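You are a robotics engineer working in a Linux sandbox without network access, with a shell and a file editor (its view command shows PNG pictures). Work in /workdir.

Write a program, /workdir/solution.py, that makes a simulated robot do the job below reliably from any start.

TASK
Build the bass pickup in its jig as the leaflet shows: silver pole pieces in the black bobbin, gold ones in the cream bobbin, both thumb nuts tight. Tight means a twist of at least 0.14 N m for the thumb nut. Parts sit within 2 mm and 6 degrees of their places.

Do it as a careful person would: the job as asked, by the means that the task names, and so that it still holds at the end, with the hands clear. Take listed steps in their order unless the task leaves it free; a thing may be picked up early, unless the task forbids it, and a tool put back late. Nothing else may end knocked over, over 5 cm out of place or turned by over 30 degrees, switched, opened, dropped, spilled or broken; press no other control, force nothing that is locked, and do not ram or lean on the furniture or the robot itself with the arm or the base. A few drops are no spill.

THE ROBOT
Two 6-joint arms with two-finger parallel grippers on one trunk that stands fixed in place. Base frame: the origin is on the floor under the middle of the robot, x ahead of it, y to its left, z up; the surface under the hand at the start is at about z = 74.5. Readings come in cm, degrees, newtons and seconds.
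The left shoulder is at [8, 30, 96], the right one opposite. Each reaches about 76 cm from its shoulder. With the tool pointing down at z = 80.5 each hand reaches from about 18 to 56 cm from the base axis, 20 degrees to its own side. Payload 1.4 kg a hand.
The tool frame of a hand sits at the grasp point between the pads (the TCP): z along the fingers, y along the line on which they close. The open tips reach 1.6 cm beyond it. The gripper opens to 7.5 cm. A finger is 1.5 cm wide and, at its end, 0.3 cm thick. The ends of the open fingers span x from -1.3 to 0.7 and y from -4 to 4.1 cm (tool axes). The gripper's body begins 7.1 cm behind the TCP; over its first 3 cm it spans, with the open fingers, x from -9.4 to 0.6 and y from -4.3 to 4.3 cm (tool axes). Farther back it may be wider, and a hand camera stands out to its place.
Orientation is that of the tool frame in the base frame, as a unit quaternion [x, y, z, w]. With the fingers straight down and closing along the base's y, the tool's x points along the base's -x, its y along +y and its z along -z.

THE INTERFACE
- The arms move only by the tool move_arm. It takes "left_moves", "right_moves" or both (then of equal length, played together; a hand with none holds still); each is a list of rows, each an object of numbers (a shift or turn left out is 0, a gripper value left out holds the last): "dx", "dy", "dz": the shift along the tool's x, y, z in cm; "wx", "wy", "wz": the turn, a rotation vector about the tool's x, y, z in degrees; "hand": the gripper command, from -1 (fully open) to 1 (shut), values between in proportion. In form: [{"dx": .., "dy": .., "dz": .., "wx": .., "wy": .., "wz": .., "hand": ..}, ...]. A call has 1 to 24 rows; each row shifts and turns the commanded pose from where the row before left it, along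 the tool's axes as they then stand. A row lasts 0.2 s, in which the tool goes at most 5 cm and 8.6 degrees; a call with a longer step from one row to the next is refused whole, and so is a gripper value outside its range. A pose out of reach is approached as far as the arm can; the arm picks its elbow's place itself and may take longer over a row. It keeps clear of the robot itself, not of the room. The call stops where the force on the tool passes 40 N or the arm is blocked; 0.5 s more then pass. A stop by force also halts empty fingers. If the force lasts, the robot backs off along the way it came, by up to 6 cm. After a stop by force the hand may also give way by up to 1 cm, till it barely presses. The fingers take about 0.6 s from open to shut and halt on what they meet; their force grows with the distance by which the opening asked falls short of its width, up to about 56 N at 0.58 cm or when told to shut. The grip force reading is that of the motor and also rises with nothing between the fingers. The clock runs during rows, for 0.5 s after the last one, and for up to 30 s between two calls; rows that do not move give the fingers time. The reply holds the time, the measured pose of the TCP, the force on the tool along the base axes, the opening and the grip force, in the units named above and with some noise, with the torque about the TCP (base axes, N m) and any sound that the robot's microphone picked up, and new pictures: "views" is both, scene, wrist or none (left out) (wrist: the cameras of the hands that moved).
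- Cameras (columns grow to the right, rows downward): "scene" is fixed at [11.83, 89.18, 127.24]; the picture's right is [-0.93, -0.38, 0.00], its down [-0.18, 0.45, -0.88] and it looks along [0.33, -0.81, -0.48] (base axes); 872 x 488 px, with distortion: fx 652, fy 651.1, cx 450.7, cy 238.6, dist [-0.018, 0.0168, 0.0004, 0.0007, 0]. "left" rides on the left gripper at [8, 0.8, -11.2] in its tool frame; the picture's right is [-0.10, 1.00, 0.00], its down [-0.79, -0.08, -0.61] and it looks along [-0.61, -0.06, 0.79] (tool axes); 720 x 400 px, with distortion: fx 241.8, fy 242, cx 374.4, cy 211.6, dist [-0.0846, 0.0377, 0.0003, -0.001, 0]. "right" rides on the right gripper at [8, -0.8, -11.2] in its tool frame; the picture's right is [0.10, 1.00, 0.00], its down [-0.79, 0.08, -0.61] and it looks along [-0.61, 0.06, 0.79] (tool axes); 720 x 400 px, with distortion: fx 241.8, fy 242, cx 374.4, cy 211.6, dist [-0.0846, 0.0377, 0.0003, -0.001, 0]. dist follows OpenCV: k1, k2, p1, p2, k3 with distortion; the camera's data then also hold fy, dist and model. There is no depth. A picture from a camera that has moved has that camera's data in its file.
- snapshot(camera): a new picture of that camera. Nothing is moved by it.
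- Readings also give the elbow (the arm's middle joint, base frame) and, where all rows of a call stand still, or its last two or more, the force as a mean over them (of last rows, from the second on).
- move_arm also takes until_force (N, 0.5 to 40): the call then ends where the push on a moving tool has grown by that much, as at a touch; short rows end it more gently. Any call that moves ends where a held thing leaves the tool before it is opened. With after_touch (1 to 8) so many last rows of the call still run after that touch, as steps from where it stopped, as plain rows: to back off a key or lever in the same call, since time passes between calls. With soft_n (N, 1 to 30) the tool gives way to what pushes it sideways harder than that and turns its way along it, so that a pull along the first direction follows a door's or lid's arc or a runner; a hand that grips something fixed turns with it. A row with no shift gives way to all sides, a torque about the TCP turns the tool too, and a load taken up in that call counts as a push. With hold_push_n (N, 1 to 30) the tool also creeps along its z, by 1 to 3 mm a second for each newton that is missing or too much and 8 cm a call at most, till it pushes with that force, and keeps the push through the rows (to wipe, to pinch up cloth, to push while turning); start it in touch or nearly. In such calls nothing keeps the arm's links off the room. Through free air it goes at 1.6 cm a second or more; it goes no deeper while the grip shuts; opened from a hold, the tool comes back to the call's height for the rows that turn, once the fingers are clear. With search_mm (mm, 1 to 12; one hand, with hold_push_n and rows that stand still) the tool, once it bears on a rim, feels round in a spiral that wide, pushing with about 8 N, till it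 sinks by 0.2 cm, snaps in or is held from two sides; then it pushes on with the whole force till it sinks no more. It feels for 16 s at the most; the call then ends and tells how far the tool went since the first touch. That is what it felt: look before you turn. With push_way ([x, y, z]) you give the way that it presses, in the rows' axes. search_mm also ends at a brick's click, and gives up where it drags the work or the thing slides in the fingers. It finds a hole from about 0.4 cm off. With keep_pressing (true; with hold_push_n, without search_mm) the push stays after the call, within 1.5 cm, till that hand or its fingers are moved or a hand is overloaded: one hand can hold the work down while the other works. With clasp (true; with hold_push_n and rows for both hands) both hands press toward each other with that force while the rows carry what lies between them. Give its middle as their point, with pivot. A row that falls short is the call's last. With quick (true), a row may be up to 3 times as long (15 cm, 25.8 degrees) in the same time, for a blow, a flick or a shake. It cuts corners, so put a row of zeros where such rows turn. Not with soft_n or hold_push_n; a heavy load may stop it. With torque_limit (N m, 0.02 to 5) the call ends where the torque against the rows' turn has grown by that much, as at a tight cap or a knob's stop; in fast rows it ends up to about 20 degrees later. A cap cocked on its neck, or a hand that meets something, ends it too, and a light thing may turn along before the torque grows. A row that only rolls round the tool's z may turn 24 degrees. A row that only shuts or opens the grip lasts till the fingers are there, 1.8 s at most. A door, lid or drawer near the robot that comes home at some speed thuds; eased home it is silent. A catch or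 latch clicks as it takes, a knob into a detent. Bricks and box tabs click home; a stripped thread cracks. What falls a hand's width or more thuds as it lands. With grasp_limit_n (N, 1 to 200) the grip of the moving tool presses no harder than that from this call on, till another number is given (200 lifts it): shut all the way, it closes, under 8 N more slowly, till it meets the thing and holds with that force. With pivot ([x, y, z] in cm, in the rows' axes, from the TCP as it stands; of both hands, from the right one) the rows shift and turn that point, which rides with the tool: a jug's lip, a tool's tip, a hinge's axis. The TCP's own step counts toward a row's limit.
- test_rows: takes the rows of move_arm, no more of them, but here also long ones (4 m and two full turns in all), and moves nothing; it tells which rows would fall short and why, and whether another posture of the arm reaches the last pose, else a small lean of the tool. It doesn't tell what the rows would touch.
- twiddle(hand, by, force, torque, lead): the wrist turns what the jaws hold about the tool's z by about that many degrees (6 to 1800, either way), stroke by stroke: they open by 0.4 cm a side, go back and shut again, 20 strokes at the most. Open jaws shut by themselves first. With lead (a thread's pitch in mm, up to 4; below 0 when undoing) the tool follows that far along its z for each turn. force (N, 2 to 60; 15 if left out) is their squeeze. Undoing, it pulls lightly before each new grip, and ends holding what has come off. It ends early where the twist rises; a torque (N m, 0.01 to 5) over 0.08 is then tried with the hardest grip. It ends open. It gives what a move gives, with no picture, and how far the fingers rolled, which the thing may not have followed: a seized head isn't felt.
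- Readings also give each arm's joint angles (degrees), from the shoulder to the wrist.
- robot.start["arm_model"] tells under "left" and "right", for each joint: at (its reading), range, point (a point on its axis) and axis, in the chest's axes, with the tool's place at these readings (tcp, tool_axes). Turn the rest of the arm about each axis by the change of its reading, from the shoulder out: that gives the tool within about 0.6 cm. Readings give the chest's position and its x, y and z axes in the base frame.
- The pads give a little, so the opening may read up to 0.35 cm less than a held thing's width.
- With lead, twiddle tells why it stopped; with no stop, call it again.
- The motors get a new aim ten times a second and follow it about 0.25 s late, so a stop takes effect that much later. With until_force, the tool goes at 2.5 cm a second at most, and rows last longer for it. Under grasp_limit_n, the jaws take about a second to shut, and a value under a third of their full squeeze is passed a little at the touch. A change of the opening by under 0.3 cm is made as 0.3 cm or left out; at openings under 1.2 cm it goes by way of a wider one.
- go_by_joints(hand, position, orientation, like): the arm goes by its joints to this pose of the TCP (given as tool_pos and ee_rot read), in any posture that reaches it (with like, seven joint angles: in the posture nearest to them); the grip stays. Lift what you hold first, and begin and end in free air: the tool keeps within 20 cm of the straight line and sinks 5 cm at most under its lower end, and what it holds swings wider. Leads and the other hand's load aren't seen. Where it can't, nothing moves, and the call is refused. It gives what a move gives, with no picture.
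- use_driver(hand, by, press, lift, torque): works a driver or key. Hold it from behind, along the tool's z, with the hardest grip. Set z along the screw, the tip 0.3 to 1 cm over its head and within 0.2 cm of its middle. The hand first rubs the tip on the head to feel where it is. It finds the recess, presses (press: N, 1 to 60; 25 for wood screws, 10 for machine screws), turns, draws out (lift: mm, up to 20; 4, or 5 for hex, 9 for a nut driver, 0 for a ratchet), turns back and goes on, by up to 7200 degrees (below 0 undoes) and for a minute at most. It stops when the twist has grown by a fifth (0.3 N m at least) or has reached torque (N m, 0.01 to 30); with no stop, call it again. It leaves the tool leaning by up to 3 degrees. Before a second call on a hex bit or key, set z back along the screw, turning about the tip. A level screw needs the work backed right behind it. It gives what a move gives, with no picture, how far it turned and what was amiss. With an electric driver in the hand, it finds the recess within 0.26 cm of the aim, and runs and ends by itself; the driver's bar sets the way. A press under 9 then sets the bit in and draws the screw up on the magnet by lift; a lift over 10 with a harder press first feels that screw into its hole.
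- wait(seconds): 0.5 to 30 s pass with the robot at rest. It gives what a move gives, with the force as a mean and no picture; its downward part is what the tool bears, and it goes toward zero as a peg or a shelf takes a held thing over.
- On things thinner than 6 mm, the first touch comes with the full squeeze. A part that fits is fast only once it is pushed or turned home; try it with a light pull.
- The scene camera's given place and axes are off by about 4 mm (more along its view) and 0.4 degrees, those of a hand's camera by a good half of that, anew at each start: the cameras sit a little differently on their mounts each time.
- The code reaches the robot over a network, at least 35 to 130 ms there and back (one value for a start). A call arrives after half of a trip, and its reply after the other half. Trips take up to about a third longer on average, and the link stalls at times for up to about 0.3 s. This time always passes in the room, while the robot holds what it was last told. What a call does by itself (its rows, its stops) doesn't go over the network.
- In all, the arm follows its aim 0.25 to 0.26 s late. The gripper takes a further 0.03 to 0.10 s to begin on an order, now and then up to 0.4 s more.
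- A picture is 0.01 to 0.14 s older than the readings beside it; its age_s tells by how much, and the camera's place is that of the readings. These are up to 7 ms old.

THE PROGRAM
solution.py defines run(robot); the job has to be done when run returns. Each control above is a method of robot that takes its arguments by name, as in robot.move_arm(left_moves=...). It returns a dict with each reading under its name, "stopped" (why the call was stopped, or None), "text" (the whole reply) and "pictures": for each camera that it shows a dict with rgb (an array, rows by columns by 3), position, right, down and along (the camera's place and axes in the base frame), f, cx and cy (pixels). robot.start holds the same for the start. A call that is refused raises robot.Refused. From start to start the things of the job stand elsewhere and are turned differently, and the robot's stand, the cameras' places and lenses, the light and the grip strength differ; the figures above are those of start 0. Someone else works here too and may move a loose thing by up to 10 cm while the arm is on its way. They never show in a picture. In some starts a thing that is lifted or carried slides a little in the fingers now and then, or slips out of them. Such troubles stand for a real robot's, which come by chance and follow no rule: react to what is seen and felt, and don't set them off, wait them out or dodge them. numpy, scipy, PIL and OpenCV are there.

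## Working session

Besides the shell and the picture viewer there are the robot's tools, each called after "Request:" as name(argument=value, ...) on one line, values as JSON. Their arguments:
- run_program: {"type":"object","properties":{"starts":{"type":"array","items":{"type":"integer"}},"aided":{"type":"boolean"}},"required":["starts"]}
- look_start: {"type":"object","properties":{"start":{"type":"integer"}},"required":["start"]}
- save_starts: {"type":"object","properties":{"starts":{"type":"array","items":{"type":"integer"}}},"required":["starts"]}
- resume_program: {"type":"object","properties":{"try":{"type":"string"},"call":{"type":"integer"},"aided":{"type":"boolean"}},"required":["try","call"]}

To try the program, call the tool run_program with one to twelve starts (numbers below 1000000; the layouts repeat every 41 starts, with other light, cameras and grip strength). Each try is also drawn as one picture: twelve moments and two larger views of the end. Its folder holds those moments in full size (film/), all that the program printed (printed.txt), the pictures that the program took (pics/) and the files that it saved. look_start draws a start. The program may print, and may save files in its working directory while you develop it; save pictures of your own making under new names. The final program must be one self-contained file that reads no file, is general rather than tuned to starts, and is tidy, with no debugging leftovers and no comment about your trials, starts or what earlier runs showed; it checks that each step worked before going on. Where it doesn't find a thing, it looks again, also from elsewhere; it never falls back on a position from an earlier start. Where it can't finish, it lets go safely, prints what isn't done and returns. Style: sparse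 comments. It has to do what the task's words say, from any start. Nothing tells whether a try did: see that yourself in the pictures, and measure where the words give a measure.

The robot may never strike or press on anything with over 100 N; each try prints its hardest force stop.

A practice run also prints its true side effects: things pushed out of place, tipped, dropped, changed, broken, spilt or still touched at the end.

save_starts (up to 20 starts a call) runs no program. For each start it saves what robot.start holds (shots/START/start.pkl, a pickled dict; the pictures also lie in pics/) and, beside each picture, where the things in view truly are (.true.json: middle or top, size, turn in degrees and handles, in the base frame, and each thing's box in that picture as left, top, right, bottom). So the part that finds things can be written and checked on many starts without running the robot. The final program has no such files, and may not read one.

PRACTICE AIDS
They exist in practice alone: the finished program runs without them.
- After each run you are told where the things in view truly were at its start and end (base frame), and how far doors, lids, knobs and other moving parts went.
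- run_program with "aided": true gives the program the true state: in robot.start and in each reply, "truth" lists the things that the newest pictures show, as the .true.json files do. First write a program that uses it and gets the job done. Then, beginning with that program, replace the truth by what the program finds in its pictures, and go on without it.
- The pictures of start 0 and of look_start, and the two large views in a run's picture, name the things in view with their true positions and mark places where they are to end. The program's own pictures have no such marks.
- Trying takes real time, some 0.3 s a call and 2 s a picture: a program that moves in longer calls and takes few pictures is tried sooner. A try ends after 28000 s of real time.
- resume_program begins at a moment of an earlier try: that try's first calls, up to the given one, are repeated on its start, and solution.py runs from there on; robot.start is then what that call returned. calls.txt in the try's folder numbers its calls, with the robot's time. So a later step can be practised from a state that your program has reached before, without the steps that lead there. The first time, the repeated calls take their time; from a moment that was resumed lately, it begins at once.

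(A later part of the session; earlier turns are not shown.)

Request:
run_program(starts=[85,92,110,116,117,87,89,98,108,109,120,106], aided=true)

```text
start 85: the program ran to its end; ended at 1109 s after 894 calls; force stops 0; side effects: none; picture: runs/062_start85/film.png
truly, at the start (base frame, cm): wound bobbin middle [63.4, -22.4, 76.0], turned -142.0 degrees; pole piece middle [55.7, -9.6, 76.5], turned 68.0 degrees; pole piece middle [21.4, -49.9, 76.5], turned 126.0 degrees; pole piece middle [49.6, -26.2, 76.5], turned -174.0 degrees; pole piece middle [50.8, -15.9, 76.5], turned -164.0 degrees; wound bobbin middle [61.4, -38.5, 76.0], turned 57.0 degrees; pole piece middle [25.2, -46.2, 76.5], turned -125.0 degrees; pole piece middle [27.5, -41.4, 76.5], turned -77.0 degrees; pole piece middle [29.9, -35.4, 76.5], turned -93.0 degrees; pole piece middle [58.3, -10.5, 76.5], turned -69.0 degrees; bass pickup cover middle [49.7, -47.9, 76.4], turned 51.0 degrees; thumb nut middle [39.5, -28.5, 76.4], turned -3.0 degrees; thumb nut middle [41.0, -40.8, 76.4], turned -50.0 degrees; pickup baseplate middle [49.1, -35.0, 78.2], turned -135.0 degrees; pickup kit board middle [49.1, -35.0, 76.1], turned -135.0 degrees
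truly, at the end (base frame, cm): wound bobbin middle [48.3, -34.2, 78.3], turned -135.0 degrees; pole piece middle [49.0, -33.6, 78.8], turned -114.0 degrees; pole piece middle [46.2, -36.2, 78.8], turned -11.0 degrees; pole piece middle [50.3, -32.2, 78.8], turned -91.0 degrees; pole piece middle [47.6, -34.9, 78.8], turned 147.0 degrees; wound bobbin middle [49.9, -35.9, 78.3], turned 45.0 degrees; pole piece middle [47.9, -37.9, 78.8], turned 123.0 degrees; pole piece middle [50.6, -35.2, 78.8], turned -27.0 degrees; pole piece middle [51.9, -33.9, 78.8], turned -57.0 degrees; bass pickup cover middle [49.1, -35.1, 78.7], turned -135.0 degrees; thumb nut middle [53.5, -30.7, 79.9], turned 65.0 degrees; thumb nut middle [44.8, -39.3, 79.9], turned 117.0 degrees; pickup baseplate middle [49.1, -35.0, 78.2], turned -135.0 degrees; pickup kit board middle [49.1, -35.0, 76.1], turned -135.0 degrees
truly, parts that move: piano eighth octave c key slides from 0 (shut) to 10 (open) mm: -0 at the start, -0 to -0 on the way, -0 at the end; piano seventh octave a key slides from 0 (shut) to 10 (open) mm: -0 at the start, -0 to -0 on the way, -0 at the end; piano seventh octave b key slides from 0 (shut) to 10 (open) mm: -0 at the start, -0 to -0 on the way, -0 at the end
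fitted 13 failures 5 calls 894

start 92: the program ran to its end; ended at 939 s after 688 calls; force stops 0; side effects: none; picture: runs/062_start92/film.png
truly, at the start (base frame, cm): wound bobbin middle [63.4, -15.3, 76.0], turned -142.0 degrees; pole piece middle [40.0, -11.9, 75.6], turned 40.0 degrees; pole piece middle [38.7, -30.8, 75.9], turned -50.0 degrees; pole piece middle [53.8, -6.0, 76.5], turned 156.0 degrees; pole piece middle [68.9, 0.0, 75.6], turned 122.0 degrees; wound bobbin middle [63.9, -30.9, 76.0], turned -83.0 degrees; pole piece middle [36.0, -26.4, 76.5], turned -3.0 degrees; pole piece middle [38.9, -28.3, 76.5], turned 108.0 degrees; pole piece middle [23.7, -22.2, 75.6], turned 176.0 degrees; pole piece middle [68.9, 4.1, 75.6], turned -130.0 degrees; bass pickup cover middle [40.3, -47.4, 76.4], turned -140.0 degrees; thumb nut middle [30.3, -44.5, 76.5], turned 173.0 degrees; thumb nut middle [34.7, -19.9, 75.6], turned -147.0 degrees; pickup baseplate middle [49.1, -27.9, 78.2], turned -135.0 degrees; pickup kit board middle [49.1, -27.9, 76.1], turned -135.0 degrees; pickup leaflet middle [69.3, -48.9, 87.8], turned -135.0 degrees
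truly, at the end (base frame, cm): wound bobbin middle [48.3, -27.1, 78.3], turned -135.0 degrees; pole piece middle [47.6, -27.8, 78.8], turned 94.0 degrees; pole piece middle [46.3, -29.1, 78.8], turned 63.0 degrees; pole piece middle [50.3, -25.1, 78.8], turned -164.0 degrees; pole piece middle [49.0, -26.4, 78.8], turned 127.0 degrees; wound bobbin middle [49.9, -28.8, 78.3], turned -135.0 degrees; pole piece middle [50.6, -28.1, 78.8], turned 78.0 degrees; pole piece middle [47.9, -30.8, 78.8], turned 158.0 degrees; pole piece middle [49.3, -29.5, 78.8], turned 1.0 degrees; pole piece middle [51.9, -26.8, 78.8], turned -177.0 degrees; bass pickup cover middle [49.1, -27.9, 78.7], turned -135.0 degrees; thumb nut middle [53.5, -23.7, 79.9], turned -15.0 degrees; thumb nut middle [44.8, -32.3, 79.9], turned 21.0 degrees; pickup baseplate middle [49.1, -28.0, 78.2], turned -135.0 degrees; pickup kit board middle [49.1, -27.9, 76.1], turned -135.0 degrees
truly, parts that move: piano eighth octave c key slides from 0 (shut) to 10 (open) mm: -0 at the start, -0 to -0 on the way, -0 at the end; piano seventh octave a key slides from 0 (shut) to 10 (open) mm: -0 at the start, -0 to -0 on the way, -0 at the end; piano seventh octave b key slides from 0 (shut) to 10 (open) mm: -0 at the start, -0 to -0 on the way, -0 at the end
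fitted 13 failures 1 calls 688

start 110: the program ran to its end; ended at 1233 s after 987 calls; force stops 0; side effects: none; picture: runs/062_start110/film.png
truly, at the start (base frame, cm): wound bobbin middle [37.6, -7.2, 75.1], turned -81.0 degrees; pole piece middle [40.6, -20.1, 76.5], turned -37.0 degrees; pole piece middle [20.4, -41.4, 76.5], turned 2.0 degrees; pole piece middle [68.6, -6.0, 75.6], turned 18.0 degrees; pole piece middle [52.3, -13.0, 76.5], turned -113.0 degrees; wound bobbin middle [68.4, -30.5, 75.1], turned 47.0 degrees; pole piece middle [24.7, -38.6, 76.5], turned 104.0 degrees; pole piece middle [35.0, -30.3, 76.5], turned 139.0 degrees; pole piece middle [31.9, -29.8, 76.5], turned -2.0 degrees; pole piece middle [34.9, -14.8, 75.6], turned 103.0 degrees; bass pickup cover middle [41.7, -45.8, 76.4], turned 129.0 degrees; thumb nut middle [30.7, -45.7, 76.5], turned 66.0 degrees; thumb nut middle [38.3, -27.3, 76.5], turned 107.0 degrees; pickup baseplate middle [45.6, -31.5, 78.2], turned -135.0 degrees; pickup kit board middle [45.6, -31.5, 76.1], turned -135.0 degrees
truly, at the end (base frame, cm): wound bobbin middle [44.8, -30.6, 78.3], turned -135.0 degrees; pole piece middle [42.7, -32.6, 78.8], turned -99.0 degrees; pole piece middle [44.1, -31.2, 78.8], turned 138.0 degrees; pole piece middle [46.8, -28.6, 78.8], turned 66.0 degrees; pole piece middle [45.4, -29.9, 78.8], turned -173.0 degrees; wound bobbin middle [46.4, -32.3, 78.3], turned 45.0 degrees; pole piece middle [47.0, -31.6, 78.8], turned -169.0 degrees; pole piece middle [44.4, -34.3, 78.8], turned -116.0 degrees; pole piece middle [45.7, -32.9, 78.8], turned 86.0 degrees; pole piece middle [48.4, -30.3, 78.8], turned 177.0 degrees; bass pickup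 cover middle [45.6, -31.4, 78.7], turned -136.0 degrees; thumb nut middle [49.9, -27.2, 79.9], turned 48.0 degrees; thumb nut middle [41.3, -35.7, 79.9], turned 142.0 degrees; pickup baseplate middle [45.6, -31.4, 78.2], turned -135.0 degrees; pickup kit board middle [45.6, -31.5, 76.1], turned -135.0 degrees
truly, parts that move: piano eighth octave c key slides from 0 (shut) to 10 (open) mm: -0 at the start, -0 to -0 on the way, -0 at the end; piano seventh octave a key slides from 0 (shut) to 10 (open) mm: -0 at the start, -0 to -0 on the way, -0 at the end; piano seventh octave b key slides from 0 (shut) to 10 (open) mm: -0 at the start, -0 to -0 on the way, -0 at the end
fitted 13 failures 3 calls 987

start 116: the program ran to its end; ended at 839 s after 639 calls; force stops 0; side effects: none; picture: runs/062_start116/film.png
truly, at the start (base frame, cm): wound bobbin middle [44.3, -20.4, 76.0], turned 126.0 degrees; pole piece middle [51.3, -19.4, 76.5], turned 2.0 degrees; pole piece middle [25.9, -28.5, 75.6], turned 53.0 degrees; pole piece middle [66.6, -6.7, 75.6], turned 70.0 degrees; pole piece middle [56.9, -11.0, 76.5], turned 24.0 degrees; wound bobbin middle [60.8, -40.9, 76.0], turned 84.0 degrees; pole piece middle [22.2, -44.5, 76.5], turned -163.0 degrees; pole piece middle [31.8, -37.5, 76.5], turned -111.0 degrees; pole piece middle [29.6, -40.2, 76.5], turned 28.0 degrees; pole piece middle [63.8, -1.2, 75.6], turned 86.0 degrees; bass pickup cover middle [40.6, -57.6, 76.4], turned -58.0 degrees; thumb nut middle [35.3, -28.4, 75.8], turned 164.0 degrees; thumb nut middle [32.0, -51.8, 76.9], turned -135.0 degrees; pickup baseplate middle [49.1, -35.0, 78.2], turned -135.0 degrees; pickup kit board middle [49.1, -35.0,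 76.1], turned -135.0 degrees
truly, at the end (base frame, cm): wound bobbin middle [48.3, -34.2, 78.3], turned 45.0 degrees; pole piece middle [46.3, -36.2, 78.8], turned 113.0 degrees; pole piece middle [47.6, -34.9, 78.8], turned -147.0 degrees; pole piece middle [50.3, -32.2, 78.8], turned 29.0 degrees; pole piece middle [49.0, -33.5, 78.8], turned -29.0 degrees; wound bobbin middle [49.9, -35.9, 78.3], turned 45.0 degrees; pole piece middle [47.9, -37.9, 78.8], turned -120.0 degrees; pole piece middle [49.3, -36.6, 78.8], turned -85.0 degrees; pole piece middle [51.9, -33.9, 78.8], turned -85.0 degrees; bass pickup cover middle [49.1, -35.1, 78.7], turned 45.0 degrees; thumb nut middle [53.5, -30.7, 79.9], turned -17.0 degrees; thumb nut middle [44.8, -39.4, 79.9], turned -102.0 degrees; pickup baseplate middle [49.1, -35.1, 78.2], turned -135.0 degrees; pickup kit board middle [49.1, -35.0, 76.1], turned -135.0 degrees
truly, parts that move: piano eighth octave c key slides from 0 (shut) to 10 (open) mm: -0 at the start, -0 to -0 on the way, -0 at the end; piano seventh octave a key slides from 0 (shut) to 10 (open) mm: -0 at the start, -0 to -0 on the way, -0 at the end; piano seventh octave b key slides from 0 (shut) to 10 (open) mm: -0 at the start, -0 to -0 on the way, -0 at the end
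fitted 13 failures 0 calls 639

start 117: the program ran to its end; ended at 847 s after 618 calls; force stops 0; side effects: none; picture: runs/062_start117/film.png
truly, at the start (base frame, cm): wound bobbin middle [59.9, -18.9, 76.0], turned -142.0 degrees; pole piece middle [43.9, -10.7, 75.6], turned -126.0 degrees; pole piece middle [27.8, -31.3, 76.5], turned -42.0 degrees; pole piece middle [51.4, -5.9, 75.6], turned 88.0 degrees; pole piece middle [65.4, -2.6, 75.6], turned -43.0 degrees; wound bobbin middle [52.2, -38.5, 76.0], turned -141.0 degrees; pole piece middle [19.8, -37.1, 75.6], turned -124.0 degrees; pole piece middle [23.6, -31.7, 75.6], turned 160.0 degrees; pole piece middle [26.3, -25.2, 75.6], turned 67.0 degrees; pole piece middle [53.2, -10.3, 76.5], turned 106.0 degrees; bass pickup cover middle [38.0, -50.1, 76.4], turned -136.0 degrees; thumb nut middle [36.0, -27.7, 76.5], turned -167.0 degrees; thumb nut middle [17.0, -49.0, 75.5], turned -45.0 degrees; pickup baseplate middle [45.6, -31.5, 78.2], turned -135.0 degrees; pickup kit board middle [45.6, -31.5, 76.1], turned -135.0 degrees; pickup leaflet middle [65.1, -49.9, 87.8], turned -132.0 degrees
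truly, at the end (base frame, cm): wound bobbin middle [44.8, -30.6, 78.3], turned -135.0 degrees; pole piece middle [46.8, -28.6, 78.8], turned -131.0 degrees; pole piece middle [45.5, -29.9, 78.8], turned 125.0 degrees; pole piece middle [44.1, -31.3, 78.8], turned 4.0 degrees; pole piece middle [42.8, -32.6, 78.8], turned 3.0 degrees; wound bobbin middle [46.4, -32.3, 78.3], turned -135.0 degrees; pole piece middle [48.4, -30.3, 78.8], turned -26.0 degrees; pole piece middle [45.8, -33.0, 78.8], turned -105.0 degrees; pole piece middle [47.1, -31.6, 78.8], turned 67.0 degrees; pole piece middle [44.4, -34.3, 78.8], turned 78.0 degrees; bass pickup cover middle [45.6, -31.4, 78.7], turned 45.0 degrees; thumb nut middle [41.3, -35.7, 79.9], turned 115.0 degrees; thumb nut middle [49.9, -27.1, 79.9], turned -114.0 degrees; pickup baseplate middle [45.6, -31.4, 78.2], turned -135.0 degrees; pickup kit board middle [45.6, -31.5, 76.1], turned -135.0 degrees; pickup leaflet middle [65.1, -49.9, 87.8], turned -132.0 degrees
truly, parts that move: piano eighth octave c key slides from 0 (shut) to 10 (open) mm: -0 at the start, -0 to -0 on the way, -0 at the end; piano seventh octave a key slides from 0 (shut) to 10 (open) mm: -0 at the start, -0 to -0 on the way, -0 at the end; piano seventh octave b key slides from 0 (shut) to 10 (open) mm: -0 at the start, -0 to -0 on the way, -0 at the end
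fitted 13 failures 0 calls 618

start 87: the program ran to its end; ended at 1276 s after 1065 calls; force stops 0; side effects: none; picture: runs/062_start87/film.png
truly, at the start (base frame, cm): wound bobbin middle [40.6, 7.7, 76.0], turned 149.0 degrees; pole piece middle [51.7, 5.5, 76.5], turned -179.0 degrees; pole piece middle [40.1, -20.4, 75.6], turned 85.0 degrees; pole piece middle [34.8, 19.2, 75.6], turned 103.0 degrees; pole piece middle [42.1, 16.7, 76.5], turned 113.0 degrees; wound bobbin middle [64.8, 1.2, 76.0], turned 175.0 degrees; pole piece middle [41.5, -29.4, 76.5], turned -90.0 degrees; pole piece middle [43.9, -21.1, 76.5], turned -73.0 degrees; pole piece middle [42.0, -14.8, 76.5], turned -48.0 degrees; pole piece middle [42.2, 30.3, 75.6], turned 60.0 degrees; bass pickup cover middle [65.0, -20.7, 76.4], turned -119.0 degrees; thumb nut middle [38.8, -7.1, 75.6], turned -17.0 degrees; thumb nut middle [52.3, -29.9, 76.5], turned -77.0 degrees; pickup baseplate middle [54.5, -5.0, 78.2], turned -90.0 degrees; pickup kit board middle [54.5, -5.0, 76.1], turned -90.0 degrees
truly, at the end (base frame, cm): pole piece middle [53.3, -2.2, 78.8], turned -176.0 degrees; pole piece middle [53.3, -6.0, 78.8], turned 81.0 degrees; pole piece middle [53.3, -4.1, 78.8], turned 102.0 degrees; pole piece middle [53.3, -7.9, 78.8], turned -128.0 degrees; pole piece middle [55.7, -7.9, 78.8], turned -11.0 degrees; pole piece middle [55.7, -2.2, 78.8], turned -57.0 degrees; pole piece middle [55.7, -4.1, 78.8], turned 69.0 degrees; pole piece middle [55.7, -6.0, 78.8], turned 110.0 degrees; bass pickup cover middle [54.5, -5.1, 78.7], turned -90.0 degrees; thumb nut middle [54.5, 1.0, 79.9], turned -7.0 degrees; thumb nut middle [54.5, -11.2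, 79.9], turned 139.0 degrees; yellow band t-shirt middle [56.2, 45.8, 78.0], its own corners (two of the hem, then the upper outer ends) [[60.4, 48.4, 74.6], [56.5, 44.7, 74.6], [44.9, 48.5, 74.6], [53.2, 49.4, 74.6]], the middle of its top edge [53.0, 47.9, 80.3], 16% lying open
fitted 13 failures 0 calls 1065

start 89: the program ran to its end; ended at 2485 s after 1900 calls; force stops 0; side effects: bp plate was pushed out of place; picture: runs/062_start89/film.png
truly, at the start (base frame, cm): wound bobbin middle [42.9, 9.0, 76.0], turned -161.0 degrees; pole piece middle [46.5, 16.4, 76.5], turned 176.0 degrees; pole piece middle [44.2, -22.3, 76.5], turned -176.0 degrees; pole piece middle [44.5, 31.9, 76.5], turned -132.0 degrees; pole piece middle [52.0, 39.4, 75.6], turned 114.0 degrees; wound bobbin middle [64.4, 10.8, 76.0], turned -158.0 degrees; pole piece middle [42.6, -9.4, 76.5], turned -167.0 degrees; pole piece middle [42.0, -4.7, 76.5], turned 80.0 degrees; pole piece middle [43.5, -15.3, 76.5], turned -75.0 degrees; pole piece middle [40.0, 18.8, 75.6], turned 88.0 degrees; bass pickup cover middle [63.4, -1.4, 76.4], turned 82.0 degrees; thumb nut middle [54.2, -11.5, 76.9], turned -90.0 degrees; thumb nut middle [52.3, -21.1, 76.5], turned 82.0 degrees; pickup baseplate middle [54.5, 5.0, 78.2], turned -90.0 degrees; pickup kit board middle [54.5, 5.0, 76.1], turned -90.0 degrees
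truly, at the end (base frame, cm): pole piece middle [45.0, 7.8, 76.8], turned -154.0 degrees; pole piece middle [44.6, 6.0, 76.8], turned -155.0 degrees; pole piece middle [43.7, 2.3, 76.8], turned -46.0 degrees; pole piece middle [44.1, 4.1, 76.8], turned 9.0 degrees; pole piece middle [46.4, 3.6, 76.8], turned 130.0 degrees; pole piece middle [46.9, 5.4, 76.8], turned 132.0 degrees; pole piece middle [47.3, 7.3, 76.8], turned -83.0 degrees; pole piece middle [46.0, 1.7, 76.8], turned -25.0 degrees; bass pickup cover middle [45.5, 4.8, 76.7], turned 76.0 degrees; thumb nut middle [44.1, -1.2, 77.9], turned -108.0 degrees; thumb nut middle [48.3, -0.3, 76.4], turned -53.0 degrees; yellow band t-shirt middle [56.2, 55.8, 78.0], its own corners (two of the hem, then the upper outer ends) [[60.4, 58.5, 74.6], [56.4, 54.8, 74.6], [44.9, 58.5, 74.6], [53.2, 59.4, 74.6]], the middle of its top edge [53.0, 57.9, 80.3], 16% lying open
truly, parts that move: piano eighth octave c key slides from 0 (shut) to 10 (open) mm: -0 at the start, -0 to -0 on the way, -0 at the end; piano seventh octave b key slides from 0 (shut) to 10 (open) mm: -0 at the start, -0 to -0 on the way, -0 at the end; piano seventh octave e key slides from 0 (shut) to 10 (open) mm: -0 at the start, -0 to -0 on the way, -0 at the end; piano seventh octave a key slides from 0 (shut) to 10 (open) mm: -0 at the start, -0 to -0 on the way, -0 at the end; piano seventh octave g key slides from 0 (shut) to 10 (open) mm: -0 at the start, -0 to -0 on the way, -0 at the end; piano seventh octave f key slides from 0 (shut) to 10 (open) mm: -0 at the start, -0 to -0 on the way, -0 at the end; piano seventh octave f sharp key slides from 0 (shut) to 10 (open) mm: -0 at the start, -0 to -0 on the way, -0 at the end; piano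 seventh octave d key slides from 0 (shut) to 10 (open) mm: -0 at the start, -0 to -0 on the way, -0 at the end
fitted 11 failures 4 calls 1900

start 98: the program ran to its end; ended at 1154 s after 910 calls; force stops 0; side effects: none; picture: runs/062_start98/film.png
truly, at the start (base frame, cm): wound bobbin middle [39.4, 8.3, 75.8], turned 132.0 degrees; pole piece middle [41.7, 27.6, 76.5], turned -90.0 degrees; pole piece middle [47.2, -32.3, 75.0], turned 176.0 degrees; pole piece middle [40.8, 39.2, 75.6], turned 171.0 degrees; pole piece middle [44.5, 34.5, 75.6], turned 107.0 degrees; wound bobbin middle [66.9, 6.2, 76.0], turned -20.0 degrees; pole piece middle [45.8, -16.2, 76.5], turned 30.0 degrees; pole piece middle [45.0, -7.8, 76.5], turned 136.0 degrees; pole piece middle [42.1, -26.7, 76.5], turned -146.0 degrees; pole piece middle [56.5, 10.4, 76.5], turned -122.0 degrees; bass pickup cover middle [62.0, -20.0, 76.4], turned -95.0 degrees; thumb nut middle [54.1, -22.5, 76.5], turned 119.0 degrees; thumb nut middle [52.0, -28.7, 76.5], turned -4.0 degrees; pickup baseplate middle [54.5, 0.0, 78.2], turned -90.0 degrees; pickup kit board middle [54.5, 0.0, 76.1], turned -90.0 degrees
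truly, at the end (base frame, cm): pole piece middle [53.4, -1.0, 78.8], turned -169.0 degrees; pole piece middle [53.4, -2.9, 78.8], turned 98.0 degrees; pole piece middle [53.3, 2.8, 78.8], turned 36.0 degrees; pole piece middle [53.4, 0.9, 78.8], turned 48.0 degrees; pole piece middle [55.7, 0.9, 78.8], turned 37.0 degrees; pole piece middle [55.7, -2.9, 78.8], turned -102.0 degrees; pole piece middle [55.7, -1.0, 78.8], turned 173.0 degrees; pole piece middle [55.7, 2.9, 78.8], turned -127.0 degrees; bass pickup cover middle [54.5, 0.0, 78.7], turned -90.0 degrees; thumb nut middle [54.5, -6.1, 79.9], turned 136.0 degrees; thumb nut middle [54.5, 6.1, 79.9], turned -14.0 degrees; yellow band t-shirt middle [56.2, 50.8, 78.0], its own corners (two of the hem, then the upper outer ends) [[60.4, 53.4, 74.6], [56.5, 49.7, 74.6], [44.9, 53.5, 74.6], [53.2, 54.4, 74.6]], the middle of its top edge [53.0, 52.9, 80.3], 16% lying open
truly, parts that move: piano seventh octave b key slides from 0 (shut) to 10 (open) mm: -0 at the start, -0 to -0 on the way, -0 at the end; piano eighth octave c key slides from 0 (shut) to 10 (open) mm: -0 at the start, -0 to -0 on the way, -0 at the end; piano seventh octave a key slides from 0 (shut) to 10 (open) mm: -0 at the start, -0 to -0 on the way, -0 at the end; piano seventh octave g key slides from 0 (shut) to 10 (open) mm: -0 at the start, -0 to -0 on the way, -0 at the end
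fitted 13 failures 2 calls 910

start 108: the program ran to its end; ended at 1257 s after 1055 calls; force stops 0; side effects: none; picture: runs/062_start108/film.png
truly, at the start (base frame, cm): wound bobbin middle [33.5, 23.5, 75.1], turned 47.0 degrees; pole piece middle [56.1, 9.3, 76.5], turned -147.0 degrees; pole piece middle [45.6, -29.3, 76.5], turned 37.0 degrees; pole piece middle [44.0, 17.3, 76.5], turned 139.0 degrees; pole piece middle [42.0, 8.7, 76.5], turned 136.0 degrees; wound bobbin middle [64.4, 6.4, 76.0], turned 63.0 degrees; pole piece middle [39.7, -15.8, 75.0], turned -91.0 degrees; pole piece middle [44.2, -13.3, 76.5], turned -60.0 degrees; pole piece middle [44.6, -24.5, 76.5], turned 8.0 degrees; pole piece middle [42.6, 6.0, 76.5], turned -12.0 degrees; bass pickup cover middle [63.3, -15.4, 76.4], turned -27.0 degrees; thumb nut middle [52.0, -15.6, 76.4], turned 8.0 degrees; thumb nut middle [44.4, -5.6, 76.5], turned 85.0 degrees; pickup baseplate middle [54.5, 0.0, 78.2], turned -90.0 degrees; pickup kit board middle [54.5, 0.0, 76.1], turned -90.0 degrees
truly, at the end (base frame, cm): pole piece middle [53.3, 1.0, 78.8], turned -26.0 degrees; pole piece middle [53.3, -0.9, 78.8], turned 79.0 degrees; pole piece middle [53.3, 2.9, 78.8], turned -179.0 degrees; pole piece middle [53.3, -2.8, 78.8], turned 125.0 degrees; pole piece middle [55.7, 2.9, 78.8], turned -35.0 degrees; pole piece middle [55.7, -0.9, 78.8], turned -51.0 degrees; pole piece middle [55.7, -2.8, 78.8], turned -86.0 degrees; pole piece middle [55.7, 1.0, 78.8], turned -123.0 degrees; bass pickup cover middle [54.5, 0.1, 78.7], turned -90.0 degrees; thumb nut middle [54.5, 6.1, 79.9], turned 111.0 degrees; thumb nut middle [54.5, -6.1, 79.9],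 turned 150.0 degrees; yellow band t-shirt middle [56.2, 50.8, 78.0], its own corners (two of the hem, then the upper outer ends) [[60.4, 53.5, 74.6], [56.4, 49.8, 74.6], [44.9, 53.5, 74.6], [53.2, 54.4, 74.6]], the middle of its top edge [53.0, 52.9, 80.3], 16% lying open
truly, parts that move: piano eighth octave c key slides from 0 (shut) to 10 (open) mm: -0 at the start, -0 to -0 on the way, -0 at the end; piano seventh octave b key slides from 0 (shut) to 10 (open) mm: -0 at the start, -0 to -0 on the way, -0 at the end; piano seventh octave a key slides from 0 (shut) to 10 (open) mm: -0 at the start, -0 to -0 on the way, -0 at the end; piano seventh octave g key slides from 0 (shut) to 10 (open) mm: -0 at the start, -0 to -0 on the way, -0 at the end
fitted 13 failures 2 calls 1055

start 109: the program ran to its end; ended at 1051 s after 764 calls; force stops 0; side effects: none; picture: runs/062_start109/film.png
truly, at the start (base frame, cm): wound bobbin middle [45.9, 35.0, 75.6], turned -94.0 degrees; pole piece middle [36.2, 14.2, 75.6], turned -165.0 degrees; pole piece middle [45.7, -19.6, 76.5], turned 149.0 degrees; pole piece middle [46.7, 7.1, 76.5], turned -155.0 degrees; pole piece middle [41.3, 12.0, 76.5], turned 66.0 degrees; wound bobbin middle [65.7, -0.9, 76.0], turned -6.0 degrees; pole piece middle [44.9, -30.5, 76.5], turned 11.0 degrees; pole piece middle [47.3, -8.0, 76.5], turned 19.0 degrees; pole piece middle [38.3, -8.1, 75.6], turned -72.0 degrees; pole piece middle [39.8, 5.3, 75.0], turned -92.0 degrees; bass pickup cover middle [63.6, -18.0, 76.4], turned 58.0 degrees; thumb nut middle [46.4, -0.7, 76.5], turned 99.0 degrees; thumb nut middle [52.0, -9.8, 76.5], turned -3.0 degrees; pickup baseplate middle [54.5, 0.0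, 78.2], turned -90.0 degrees; pickup kit board middle [54.5, 0.0, 76.1], turned -90.0 degrees
truly, at the end (base frame, cm): pole piece middle [53.3, 2.8, 78.8], turned -171.0 degrees; pole piece middle [53.3, 0.9, 78.8], turned -80.0 degrees; pole piece middle [53.3, -2.9, 78.8], turned -169.0 degrees; pole piece middle [53.3, -1.0, 78.8], turned 90.0 degrees; pole piece middle [55.6, 0.9, 78.8], turned -18.0 degrees; pole piece middle [55.7, -2.8, 78.8], turned 100.0 degrees; pole piece middle [55.6, -1.0, 78.8], turned -155.0 degrees; pole piece middle [55.7, 2.9, 78.8], turned 34.0 degrees; bass pickup cover middle [54.5, 0.0, 78.7], turned 91.0 degrees; thumb nut middle [54.5, -6.1, 79.9], turned 150.0 degrees; thumb nut middle [54.5, 6.1, 79.9], turned -118.0 degrees; yellow band t-shirt middle [56.2, 50.8, 78.0], its own corners (two of the hem, then the upper outer ends) [[60.4, 53.4, 74.6], [56.5, 49.7, 74.6], [44.9, 53.5, 74.6], [53.2, 54.4, 74.6]], the middle of its top edge [53.0, 52.9, 80.3], 16% lying open
truly, parts that move: piano eighth octave c key slides from 0 (shut) to 10 (open) mm: -0 at the start, -0 to -0 on the way, -0 at the end; piano seventh octave e key slides from 0 (shut) to 10 (open) mm: -0 at the start, -0 to -0 on the way, -0 at the end; piano seventh octave b key slides from 0 (shut) to 10 (open) mm: -0 at the start, -0 to -0 on the way, -0 at the end; piano seventh octave a key slides from 0 (shut) to 10 (open) mm: -0 at the start, -0 to -0 on the way, -0 at the end; piano seventh octave d sharp key slides from 0 (shut) to 10 (open) mm: -0 at the start, -0 to -0 on the way, -0 at the end; piano seventh octave f key slides from 0 (shut) to 10 (open) mm: -0 at the start, -0 to -0 on the way, -0 at the end; piano seventh octave g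 key slides from 0 (shut) to 10 (open) mm: -0 at the start, -0 to -0 on the way, -0 at the end
fitted 13 failures 2 calls 764

start 120: the program ran to its end; ended at 1389 s after 1126 calls; force stops 0; side effects: none; picture: runs/062_start120/film.png
truly, at the start (base frame, cm): wound bobbin middle [40.8, 8.2, 76.0], turned 34.0 degrees; pole piece middle [51.6, 7.1, 76.5], turned -32.0 degrees; pole piece middle [42.5, -15.8, 76.5], turned -173.0 degrees; pole piece middle [43.6, 16.4, 76.5], turned 72.0 degrees; pole piece middle [49.1, -0.4, 76.5], turned -120.0 degrees; wound bobbin middle [67.2, -2.1, 76.0], turned 83.0 degrees; pole piece middle [44.7, -13.1, 76.5], turned 6.0 degrees; pole piece middle [42.0, -31.8, 76.5], turned -139.0 degrees; pole piece middle [46.9, -11.3, 76.5], turned -3.0 degrees; pole piece middle [51.5, 4.2, 76.5], turned 26.0 degrees; bass pickup cover middle [62.0, -25.0, 76.4], turned -95.0 degrees; thumb nut middle [50.0, -14.8, 76.4], turned -19.0 degrees; thumb nut middle [53.5, -19.6, 76.4], turned -59.0 degrees; pickup baseplate middle [54.5, -5.0, 78.2], turned -90.0 degrees; pickup kit board middle [54.5, -5.0, 76.1], turned -90.0 degrees
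truly, at the end (base frame, cm): pole piece middle [53.3, -7.9, 78.8], turned -66.0 degrees; pole piece middle [53.3, -4.1, 78.8], turned -54.0 degrees; pole piece middle [53.3, -6.0, 78.8], turned -169.0 degrees; pole piece middle [53.3, -2.2, 78.8], turned -127.0 degrees; pole piece middle [55.6, -7.9, 78.8], turned -146.0 degrees; pole piece middle [55.6, -2.2, 78.8], turned 92.0 degrees; pole piece middle [55.6, -4.1, 78.8], turned 3.0 degrees; pole piece middle [55.6, -6.0, 78.8], turned 79.0 degrees; bass pickup cover middle [54.5, -5.1, 78.7], turned -90.0 degrees; thumb nut middle [54.5, 1.1, 79.9], turned 140.0 degrees; thumb nut middle [54.5, -11.1, 79.9], turned 19.0 degrees; yellow band t-shirt middle [56.2, 45.8, 78.0], its own corners (two of the hem, then the upper outer ends) [[60.4, 48.4, 74.6], [56.5, 44.7, 74.6], [44.9, 48.5, 74.6], [53.2, 49.4, 74.6]], the middle of its top edge [53.0, 47.9, 80.3], 16% lying open
truly, parts that move: piano eighth octave c key slides from 0 (shut) to 10 (open) mm: -0 at the start, -0 to -0 on the way, -0 at the end
fitted 13 failures 2 calls 1126

start 106: the program ran to its end; ended at 417 s after 197 calls; force stops 0; side effects: none; picture: runs/062_start106/film.png
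truly, at the start (base frame, cm): wound bobbin middle [36.8, 21.3, 75.1], turned 86.0 degrees; pole piece middle [51.4, 39.0, 75.6], turned -77.0 degrees; pole piece middle [54.0, -4.5, 76.5], turned -84.0 degrees; pole piece middle [49.7, 16.6, 76.5], turned -8.0 degrees; pole piece middle [49.8, 10.7, 76.5], turned -16.0 degrees; wound bobbin middle [71.9, 14.0, 76.0], turned 141.0 degrees; pole piece middle [46.2, -20.3, 76.5], turned 92.0 degrees; pole piece middle [50.0, -2.6, 76.5], turned 124.0 degrees; pole piece middle [45.0, -12.4, 75.6], turned -5.0 degrees; pole piece middle [49.6, 13.3, 76.5], turned -124.0 degrees; bass pickup cover middle [67.0, -15.0, 76.4], turned -95.0 degrees; thumb nut middle [47.8, -28.1, 75.5], turned -98.0 degrees; thumb nut middle [59.0, -19.8, 76.5], turned 24.0 degrees; pickup baseplate middle [59.5, 5.0, 78.2], turned -90.0 degrees; pickup kit board middle [59.5, 5.0, 76.1], turned -90.0 degrees
truly, at the end (base frame, cm): wound bobbin middle [36.8, 21.3, 75.1], turned 86.0 degrees; pole piece middle [51.4, 39.0, 75.6], turned -77.0 degrees; pole piece middle [54.0, -4.5, 76.5], turned -84.0 degrees; pole piece middle [49.7, 16.6, 76.5], turned -8.0 degrees; wound bobbin middle [73.1, 16.8, 76.0], turned 153.0 degrees; pole piece middle [46.2, -20.3, 76.5], turned 92.0 degrees; pole piece middle [50.0, -2.6, 76.5], turned 124.0 degrees; pole piece middle [45.0, -12.4, 75.6], turned -5.0 degrees; pole piece middle [49.6, 13.3, 76.5], turned -124.0 degrees; bass pickup cover middle [67.0, -15.0, 76.4], turned -95.0 degrees; thumb nut middle [47.8, -28.1, 75.5], turned -98.0 degrees; thumb nut middle [58.9, -19.6, 76.5], turned 114.0 degrees; yellow band t-shirt middle [61.2, 55.8, 78.0], its own corners (two of the hem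, then the upper outer ends) [[65.4, 58.5, 74.6], [61.4, 54.8, 74.6], [49.9, 58.5, 74.6], [58.2, 59.4, 74.6]], the middle of its top edge [58.0, 57.9, 80.3], 16% lying open
truly, parts that move: piano eighth octave c key slides from 0 (shut) to 10 (open) mm: -0 at the start, -0 to -0 on the way, -0 at the end
fitted 0 failures 6 calls 197
```

```bash
cd /workdir; ./lg 062 "Trying|!!|Error|Refused|way to|<<< .*False" 130
```

```text
== 062_start106
Trying again: the bobbin is out of the hands' reach
Trying again: the bobbin is out of the hands' reach
Trying again: the bobbin is out of the hands' reach
Trying again: the bobbin is out of the hands' reach
Trying again: the bobbin is out of the hands' reach
Trying again: the bobbin is out of the hands' reach
<<< cream bobbin False call 196 t 409 cpu 113 22:11
== 062_start108
Trying again: the pole is of the other colour
Trying again: the pole will not go on
== 062_start109
Trying again: the bobbin is not where it was
Trying again: the pole is of the other colour
== 062_start110
Trying again: the pole is not where it was put
Trying again: the pole is not where it was
Trying again: the nut will not go on
== 062_start116
== 062_start117
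== 062_start120
Trying again: the nut cannot be reached
Trying again: the nut will not go on
== 062_start85
Trying again: the bobbin is not down in its place
Trying again: the bobbin is not where it was
Trying again: the bobbin is not where it was
Trying again: the pole sits badly in the hand
Trying again: the nut will not go on
== 062_start87
== 062_start89
Trying again: the nut will not go on
Trying again: a nut is lost
Trying again: the nut will not go on
Trying again: a nut is lost
Trying again: no nut is to be found
Trying again: no nut is to be found
<<< thumb nut 1 False call 1898 t 2458 cpu 298 23:01
== 062_start92
Trying again: the pole is of the other colour
== 062_start98
Trying again: the bobbin cannot be reached
Trying again: the pole will not go on
```

```bash
cd /workdir; ./st 062_start89 "thumb nut 1" "." 190 | head -120
```

```text
>>> thumb nut 1
stud [-0.03 -6.14 2.95] 0.6193310362670585 [(array([0. , 0. , 2.8]), -90.0)]
stud [-0.04 6.07 2.95] 0.48969683056210056 [(array([0. , 0. , 2.8]), -90.0)]
found nut [-0.32 -16.52 1.46] [-0. -0. 1.] 0.00 TRUE[0.02 0.02 0.04] t0 y0 #560
route nut [-0.32 -16.52 1.46] right cost 1.0 direct 1.0 start 0.2 to [-0.03 -6.14 4.5] [-0. 0. 1.] G [0. 40. 0.] [0.67 0. 1.75]
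 short [-0.02 -0.9 0. -0.04 0.05 -0.11] [37.85 51.82 82.82 33.71 -38.59 105.6]
 refit nut share 0.70 [-0. -0.03 -0. 0.03 0.04 0.] [296] TRUE[-0.01 -0.02 0.04] t0 y0 #563
 off [0.71 -0.77 0.04 0.05 0.42 -3.26] [37.79 51.82 82.89 33.58 -38.59 105.6]
 refit nut share 0.52 [-0.02 -0.01 -0. 0.01 -0.1 -0.] [235] TRUE[-0.02 0.08 0.04] t0 y0 #565
 off [-0.01 0.18 -0.05 -0.12 0.06 -0.09] [38.05 55.93 83.63 27.71 -38.58 105.5]
 closed 2.11 2.15
 refit nut share 0.52 [-0.01 -0.02 -0.01 -0.02 -0.06 -0.] [240] TRUE[-0.01 0.14 0.04] t1 y0 #567
 in hand [-0.58 0.06 1.66] [0.64 0. -0.77]
carry cost [1.02]
 held nut shares [0.51 0.5 0.5] [-0.03 0.12 -0.03 0.02 -0.03 0.01] 407 TRUE[-0.1 0.11 0.09] t1 y10 #570
 held nut shares [0.48 0.48 0.49] [-0.02 0.13 -0.02 -0. -0.01 -0.] 400 TRUE[-0.06 0.04 0.04] t1 y10 #572
 on rim [0.42 0.41] [-0.04 -0.02 0. 0.01 0.04 0.61] sight -0.99 TRUE[-0.05 0.08 -0.5] t1 y11 #578
 held nut shares [0.42 0.42 0.42] [0.01 0.04 0.01 0.01 0.03 0.] 392 TRUE[-0.04 0.11 -0.51] t1 y11 #580
 tried [0. 0. 0.] [-0.05 -0. -0.21]
 wiggle 0.20457904313799302
 peck felt 0.04 seen -0.03 T [-0.45 -0.71 -0.05 0.1 -0.04 -0.04] TRUE[0.03 0.04 -0.6] t0 y9 #599 [46.3 63.12 61.81 41.4 -38.69 106.9]
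 tried [0.06 -0.04 0.] [0.04 -0.07 -0.17]
 wiggle 0.19003926586122422
 peck felt 0.05 seen 0.06 T [-0.34 -0.79 0.02 0.07 -0.02 -0.05] TRUE[0.03 0.04 -0.6] t0 y9 #608 [46.41 62.9 62.19 41.09 -38.59 107.]
 tried [0.02 0.06 0.] [-0.03 0.04 -0.17]
 wiggle 0.13014978575827785
 peck felt 0.04 seen 0.01 T [-0.22 -0.54 -0.04 0.07 -0.02 -0.04] TRUE[0.03 0.04 -0.6] t0 y8 #629 [46.46 62.99 61.8 41.5 -38.39 106.9]
 held nut shares [0.43 0.42 0.42] [-0.03 0.08 -0.02 0. -0.02 0.] 398 TRUE[-0.06 0.04 -0.57] t0 y8 #631
 on rim [0.43 0.43] [-0.06 -0.03 0. -0.02 0.03 0.04] sight -1.00 TRUE[-0.02 0.01 -0.6] t0 y9 #676
 held nut shares [0.44 0.44 0.43] [-0.02 0.1 -0.02 0. -0. 0.] 404 TRUE[-0.01 0. -0.6] t0 y9 #678
 tried [0.08 0.02 0.] [-0.01 0.03 -0.12]
 wiggle 0.10482276499780685
 peck felt -0.01 seen -0.06 T [-0.07 -0.29 0.3 0.12 0.01 0.01] TRUE[0.03 0.04 -0.6] t0 y6 #725 [46.19 62.62 62.3 41.09 -37.79 107.4]
 tried [0.1 0. 0.] [0.03 -0.03 -0.19]
 wiggle 0.1435655439685326
 peck felt -0.00 seen -0.03 T [-0.25 -0.43 0.02 0.1 0.01 0.] TRUE[0.03 0.04 -0.6] t0 y6 #734 [46.28 62.89 61.8 41.6 -38.01 107.]
 tried [-0.08 0.12 0.] [-0.14 0.12 -0.18]
 wiggle 0.13662174660336524
 peck felt -0.00 seen -0.02 T [-0.23 -0.3 0.18 0.07 -0. 0.] TRUE[0.03 0.04 -0.6] t0 y6 #775 [46.19 62.69 62.14 41.44 -37.91 107.19]
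 held nut shares [0.41 0.41 0.42] [0. 0.04 0. 0.01 0.02 0.01] 398 TRUE[-0.04 0.06 -0.61] t0 y6 #777
 on rim [0.45 0.44] [0. -0.05 -0. -0.02 -0.02 -0.] sight -1.00 TRUE[-0.1 0.08 -0.6] t0 y6 #822
 held nut shares [0.44 0.44 0.44] [0.01 0.1 0.01 -0. 0. -0.] 404 TRUE[-0.1 0.08 -0.6] t0 y6 #824
 tried [0.1 0.04 0.] [-0.11 0.02 -0.08]
 wiggle 0.08865087893461654
 peck felt -0.00 seen -0.00 T [-0.34 -0.52 -0.08 0.05 -0.06 0.] TRUE[0.03 0.04 -0.6] t0 y4 #871 [46.29 62.97 61.67 41.89 -38.01 106.8]
 tried [0.1 0.04 0.] [0.05 0.03 -0.03]
 wiggle 0.027517883214219996
 peck felt 0.00 seen -0.03 T [-0.35 -0.37 0.26 0.09 -0.01 -0.] TRUE[0.03 0.04 -0.6] t0 y4 #920 [46.23 62.88 61.75 41.66 -37.89 107.21]
 tried [0.12 -0.1 0.] [-0.1 0.13 -0.06]
 wiggle 0.03910298850269722
 peck felt -0.00 seen -0.07 T [-0.31 -0.51 0.04 0.06 -0.01 0.] TRUE[0.03 0.04 -0.6] t0 y4 #969 [46.19 62.98 61.67 41.78 -38. 107.]
 held nut shares [0.43 0.43 0.42] [-0.02 0.05 -0.01 0.01 -0.02 0.01] 397 TRUE[-0.06 0.04 -0.6] t0 y4 #971
 on rim [0.45 0.45] [-0.02 -0.02 0. -0.02 0.02 0.01] sight -1.00 TRUE[-0.09 0.01 -0.6] t0 y5 #1016
 held nut shares [0.41 0.43 0.41] [-0.01 0.04 -0.01 -0. -0. -0.] 409 TRUE[-0.09 0.01 -0.6] t0 y5 #1018
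 tried [0.12 -0.1 0.] [-0.12 0.12 -0.01]
 wiggle -0.013595013216795238
 peck felt -0.00 seen -0.06 T [-0.36 -0.79 -0.07 0.07 0.01 0.] TRUE[0.03 0.04 -0.6] t0 y4 #1065 [46.2 62.95 61.79 41.58 -38.08 106.81]
 tried [0.12 -0.1 0.] [-0.12 0.15 -0.14]
 wiggle 0.15147236333741443
 peck felt -0.00 seen -0.00 T [-0.13 -0.36 0.04 0.08 0.01 0.] TRUE[0.03 0.04 -0.6] t0 y4 #1114 [46.16 62.85 61.72 41.84 -37.63 106.99]
 tried [0.12 -0.1 0.] [-0.09 0.13 -0.11]
 wiggle 0.06000253743184647
 peck felt -0.00 seen -0.05 T [-0.11 -0.2 0.06 0.06 0.02 0.] TRUE[-0.07 0.04 -0.6] t0 y3 #1163 [46.09 62.84 61.62 42.01 -37.49 107.]
Trying again: the nut will not go on
 short [-0.01 -1.47 -0.97 2.14 -1.06 -0.05] [46.07 62.15 61.64 42.76 -36.53 107.08]
stud [-0. -6.09 2.95] 0.08364189526260364 [(array([-9. , -0.3, 0.8]), -103.0)]
stud [-0.03 6.06 2.95] 0.16790905855653915 [(array([-9. , -0.3, 0.8]), -103.0)]
Trying again: a nut is lost
stud [0. -6.1 2.95] 0.06136631666276128 [(array([-9. , -0.3, 0.8]), -103.0)]
stud [-0.04 6.07 2.95] 0.07028245408996417 [(array([-9. , -0.3, 0.8]), -103.0)]
found nut [-2.32 -25.95 1.07] [-0.57 -0.82 -0.] 0.00 TRUE[-0.08 -0.05 0.03] t90 y54 #1205
route nut [-2.32 -25.95 1.07] right cost 3.6 direct 3.9 start 0.5 to [-10.71 -15.64 0.97] [-0.85 -0.49 0.18] G [0. 127. 127.] [0. -1.35 -0.]
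 refit nut share 0.59 [0.04 -0.03 -0.28 0.04 -0.06 0.] [217] TRUE[-0.13 0. 0.03] t90 y54 #1207
 off [-0.33 -0.4 -0.51 0.09 -0.19 -3.87] [13.29 42.29 83.22 38.53 -14.21 -46.5]
 refit nut share 0.57 [-0.02 0.01 -0.18 0.03 -0.02 0.] [193] TRUE[-0.16 0.02 0.03] t90 y54 #1209
 off [-0.09 0.08 -0.19 -0.11 -0.12 -0.32] [13.13 46.02 85.72 32.11 -14.79 -46.9]
 refit nut share 0.48 [0.04 -0.03 0.1 -0.02 0.02 -0.] [192] TRUE[-0.14 0. 0.03] t90 y54 #1211
 off [-0.09 -0. -0.09 -0.05 -0.07 -0.1] [13. 46.1 86.21 31.61 -14.7 -46.9]
 closed 2.94 3.0
 refit nut share 0.55 [-0.02 0.01 2.44 0.01 0.05 -0.] [189] TRUE[-0.1 -0.03 0.03] t88 y42 #1213
 in hand [0.06 0.05 1.45] [-0.04 -1. 0.01]
carry cost [0.11]
 held nut shares [0.47 0.48 0.48] [0.13 -0.01 -0.11 -0.01 0. -0.01] 259 TRUE[-0.08 0.03 0.03] t78 y-53 #1216
 lower [-0.1 0.21 -0.16 -0.15 -0.12 -0.14]
 held nut shares [0.47 0.47 0.49] [0.14 -0.01 -0.03 -0. 0.01 -0.] 235 TRUE[-0.14 0.01 -0.07] t76 y-55 #1218
 lower [-0.3 0.32 -0.05 -0.1 -0.1 0.13]
found nut [-10.84 -15.87 0.94] [-0.85 -0.49 0.18] 0.00 TRUE[-0.06 -0.03 0.06] t80 y70 #1225
route nut [-10.84 -15.87 0.94] right cost 1.0 direct 1.0 start 0.2 to [-0.03 -6.14 4.5] [-0. 0. 1.] G [0. 50. 0.] [0.8 0. 1.87]
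 refit nut share 0.56 [0.02 -0.05 -1.87 0.04 0.02 -0.] [484] TRUE[-0.1 -0.05 0.06] t80 y70 #1227
 off [0.12 -0.16 -2.47 0.15 -0.2 -4.05] [28.18 22.3 119.63 5.82 0.19 2.2]
 refit nut share 0.55 [0.04 -0.07 0.51 0.03 0.01 -0.] [381] TRUE[-0.13 -0.06 0.06] t80 y70 #1229
 off [-0.02 0.17 0.29 0.01 -0. -0.27] [28.11 28.32 122.22 -3.09 -0.89 0.3]
 refit nut share 0.52 [0.01 -0.03 -0.33 0.01 -0.02 -0.] [369] TRUE[-0.13 -0.04 0.06] t80 y70 #1231
 off [-0.21 -0.04 -0.18 -0.04 -0.03 0.] [27.94 28.84 122.12 -3.5 -0.38 0.5]
 closed 2.08 2.15
 refit nut share 0.63 [0.02 -0.03 -0.06 -0. 0.02 -0.] [377] TRUE[-0.12 -0.08 0.06] t80 y70 #1233
 in hand [-0.88 0.02 1.8] [0.77 0. -0.64]
carry cost [0.79]
 held nut shares [0.55 0.55 0.54] [-0.01 -0.08 -0.01 -0. -0. -0.] 403 TRUE[-0. -0.01 0.19] t2 y48 #1237
 held nut shares [0.49 0.49 0.41] [-0. -0.08 -0. -0. 0.01 -0.] 410 TRUE[-0.03 -0.02 0.14] t2 y48 #1239
 on rim [0.43 0.35] [-0.09 -0.04 -0. -0.12 0.11 0.73] sight -0.97 TRUE[0.04 -0.12 -0.49] t2 y46 #1250
 held nut shares [0.32 0.35 0.39] [-0.02 0.12 -0.03 -0. 0. -0.] 407 TRUE[0.02 -0.14 -0.56] t2 y46 #1252
 tried [0. 0. 0.] [0.01 -0.02 -0.03]
 wiggle 0.08921010498449666
 peck felt -0.18 seen -0.55 T [0.67 -1.35 -0.08 0.39 0.13 0.18] TRUE[0.43 0.04 -0.4] t0 y48 #1262 [48.09 63.94 66.2 32.29 -48.48 107.6]
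 tried [-0.06 0.06 0.] [-0.1 0.05 0.13]
 wiggle -0.11381811163315136
 peck felt -0.25 seen -0.29 T [-0.46 -0.81 0.47 0.13 0.26 0.25] TRUE[0.23 0.14 -0.3] t1 y48 #1277 [48.32 63.91 66.02 33.31 -48.7 108.]
 tried [0.08 -0.06 0.] [0.11 0.08 0.18]
 wiggle -0.2132244746110321
 peck felt -0.19 seen -0.49 T [0.57 -1.12 0.05 0.36 0.18 0.19] TRUE[0.43 0.04 -0.4] t0 y48 #1296 [48.12 63.92 66.08 32.58 -48.28 107.71]
 held nut shares [0.42 0.42 0.4] [-0.02 0.1 -0.02 -0.02 -0. -0.01] 398 TRUE[0.08 -0.15 -0.58] t0 y48 #1298
 on rim [0.46 0.46] [-0.02 0.05 0. 0.03 -0.02 -0.09] sight -0.96 TRUE[0.03 -0.14 -0.39] t0 y48 #1306
 held nut shares [0.48 0.48 0.4] [-0.03 -0.02 -0.03 0. 0. 0.] 399 TRUE[0.03 -0.04 -0.5] t0 y48 #1308
 tried [0.08 -0.08 0.] [0.09 -0.15 -0.1]
 wiggle 0.18109483924608183
 peck felt 0.00 seen -0.37 T [-0.04 -0.45 -0.16 0.22 -0.14 -0.] TRUE[0.33 -0.26 -0.4] t0 y48 #1315 [48.03 63.79 66.23 33.53 -48.21 107.49]
 tried [0. 0.06 0.] [-0. 0.06 0.05]
 wiggle -0.017389492634201975
 peck felt -0.06 seen -0.12 T [0.07 -0.4 0.2 0.11 0.17 0.06] TRUE[0.13 0.04 -0.4] t0 y48 #1325 [48.31 63.82 66. 33.59 -48.09 107.5]
```

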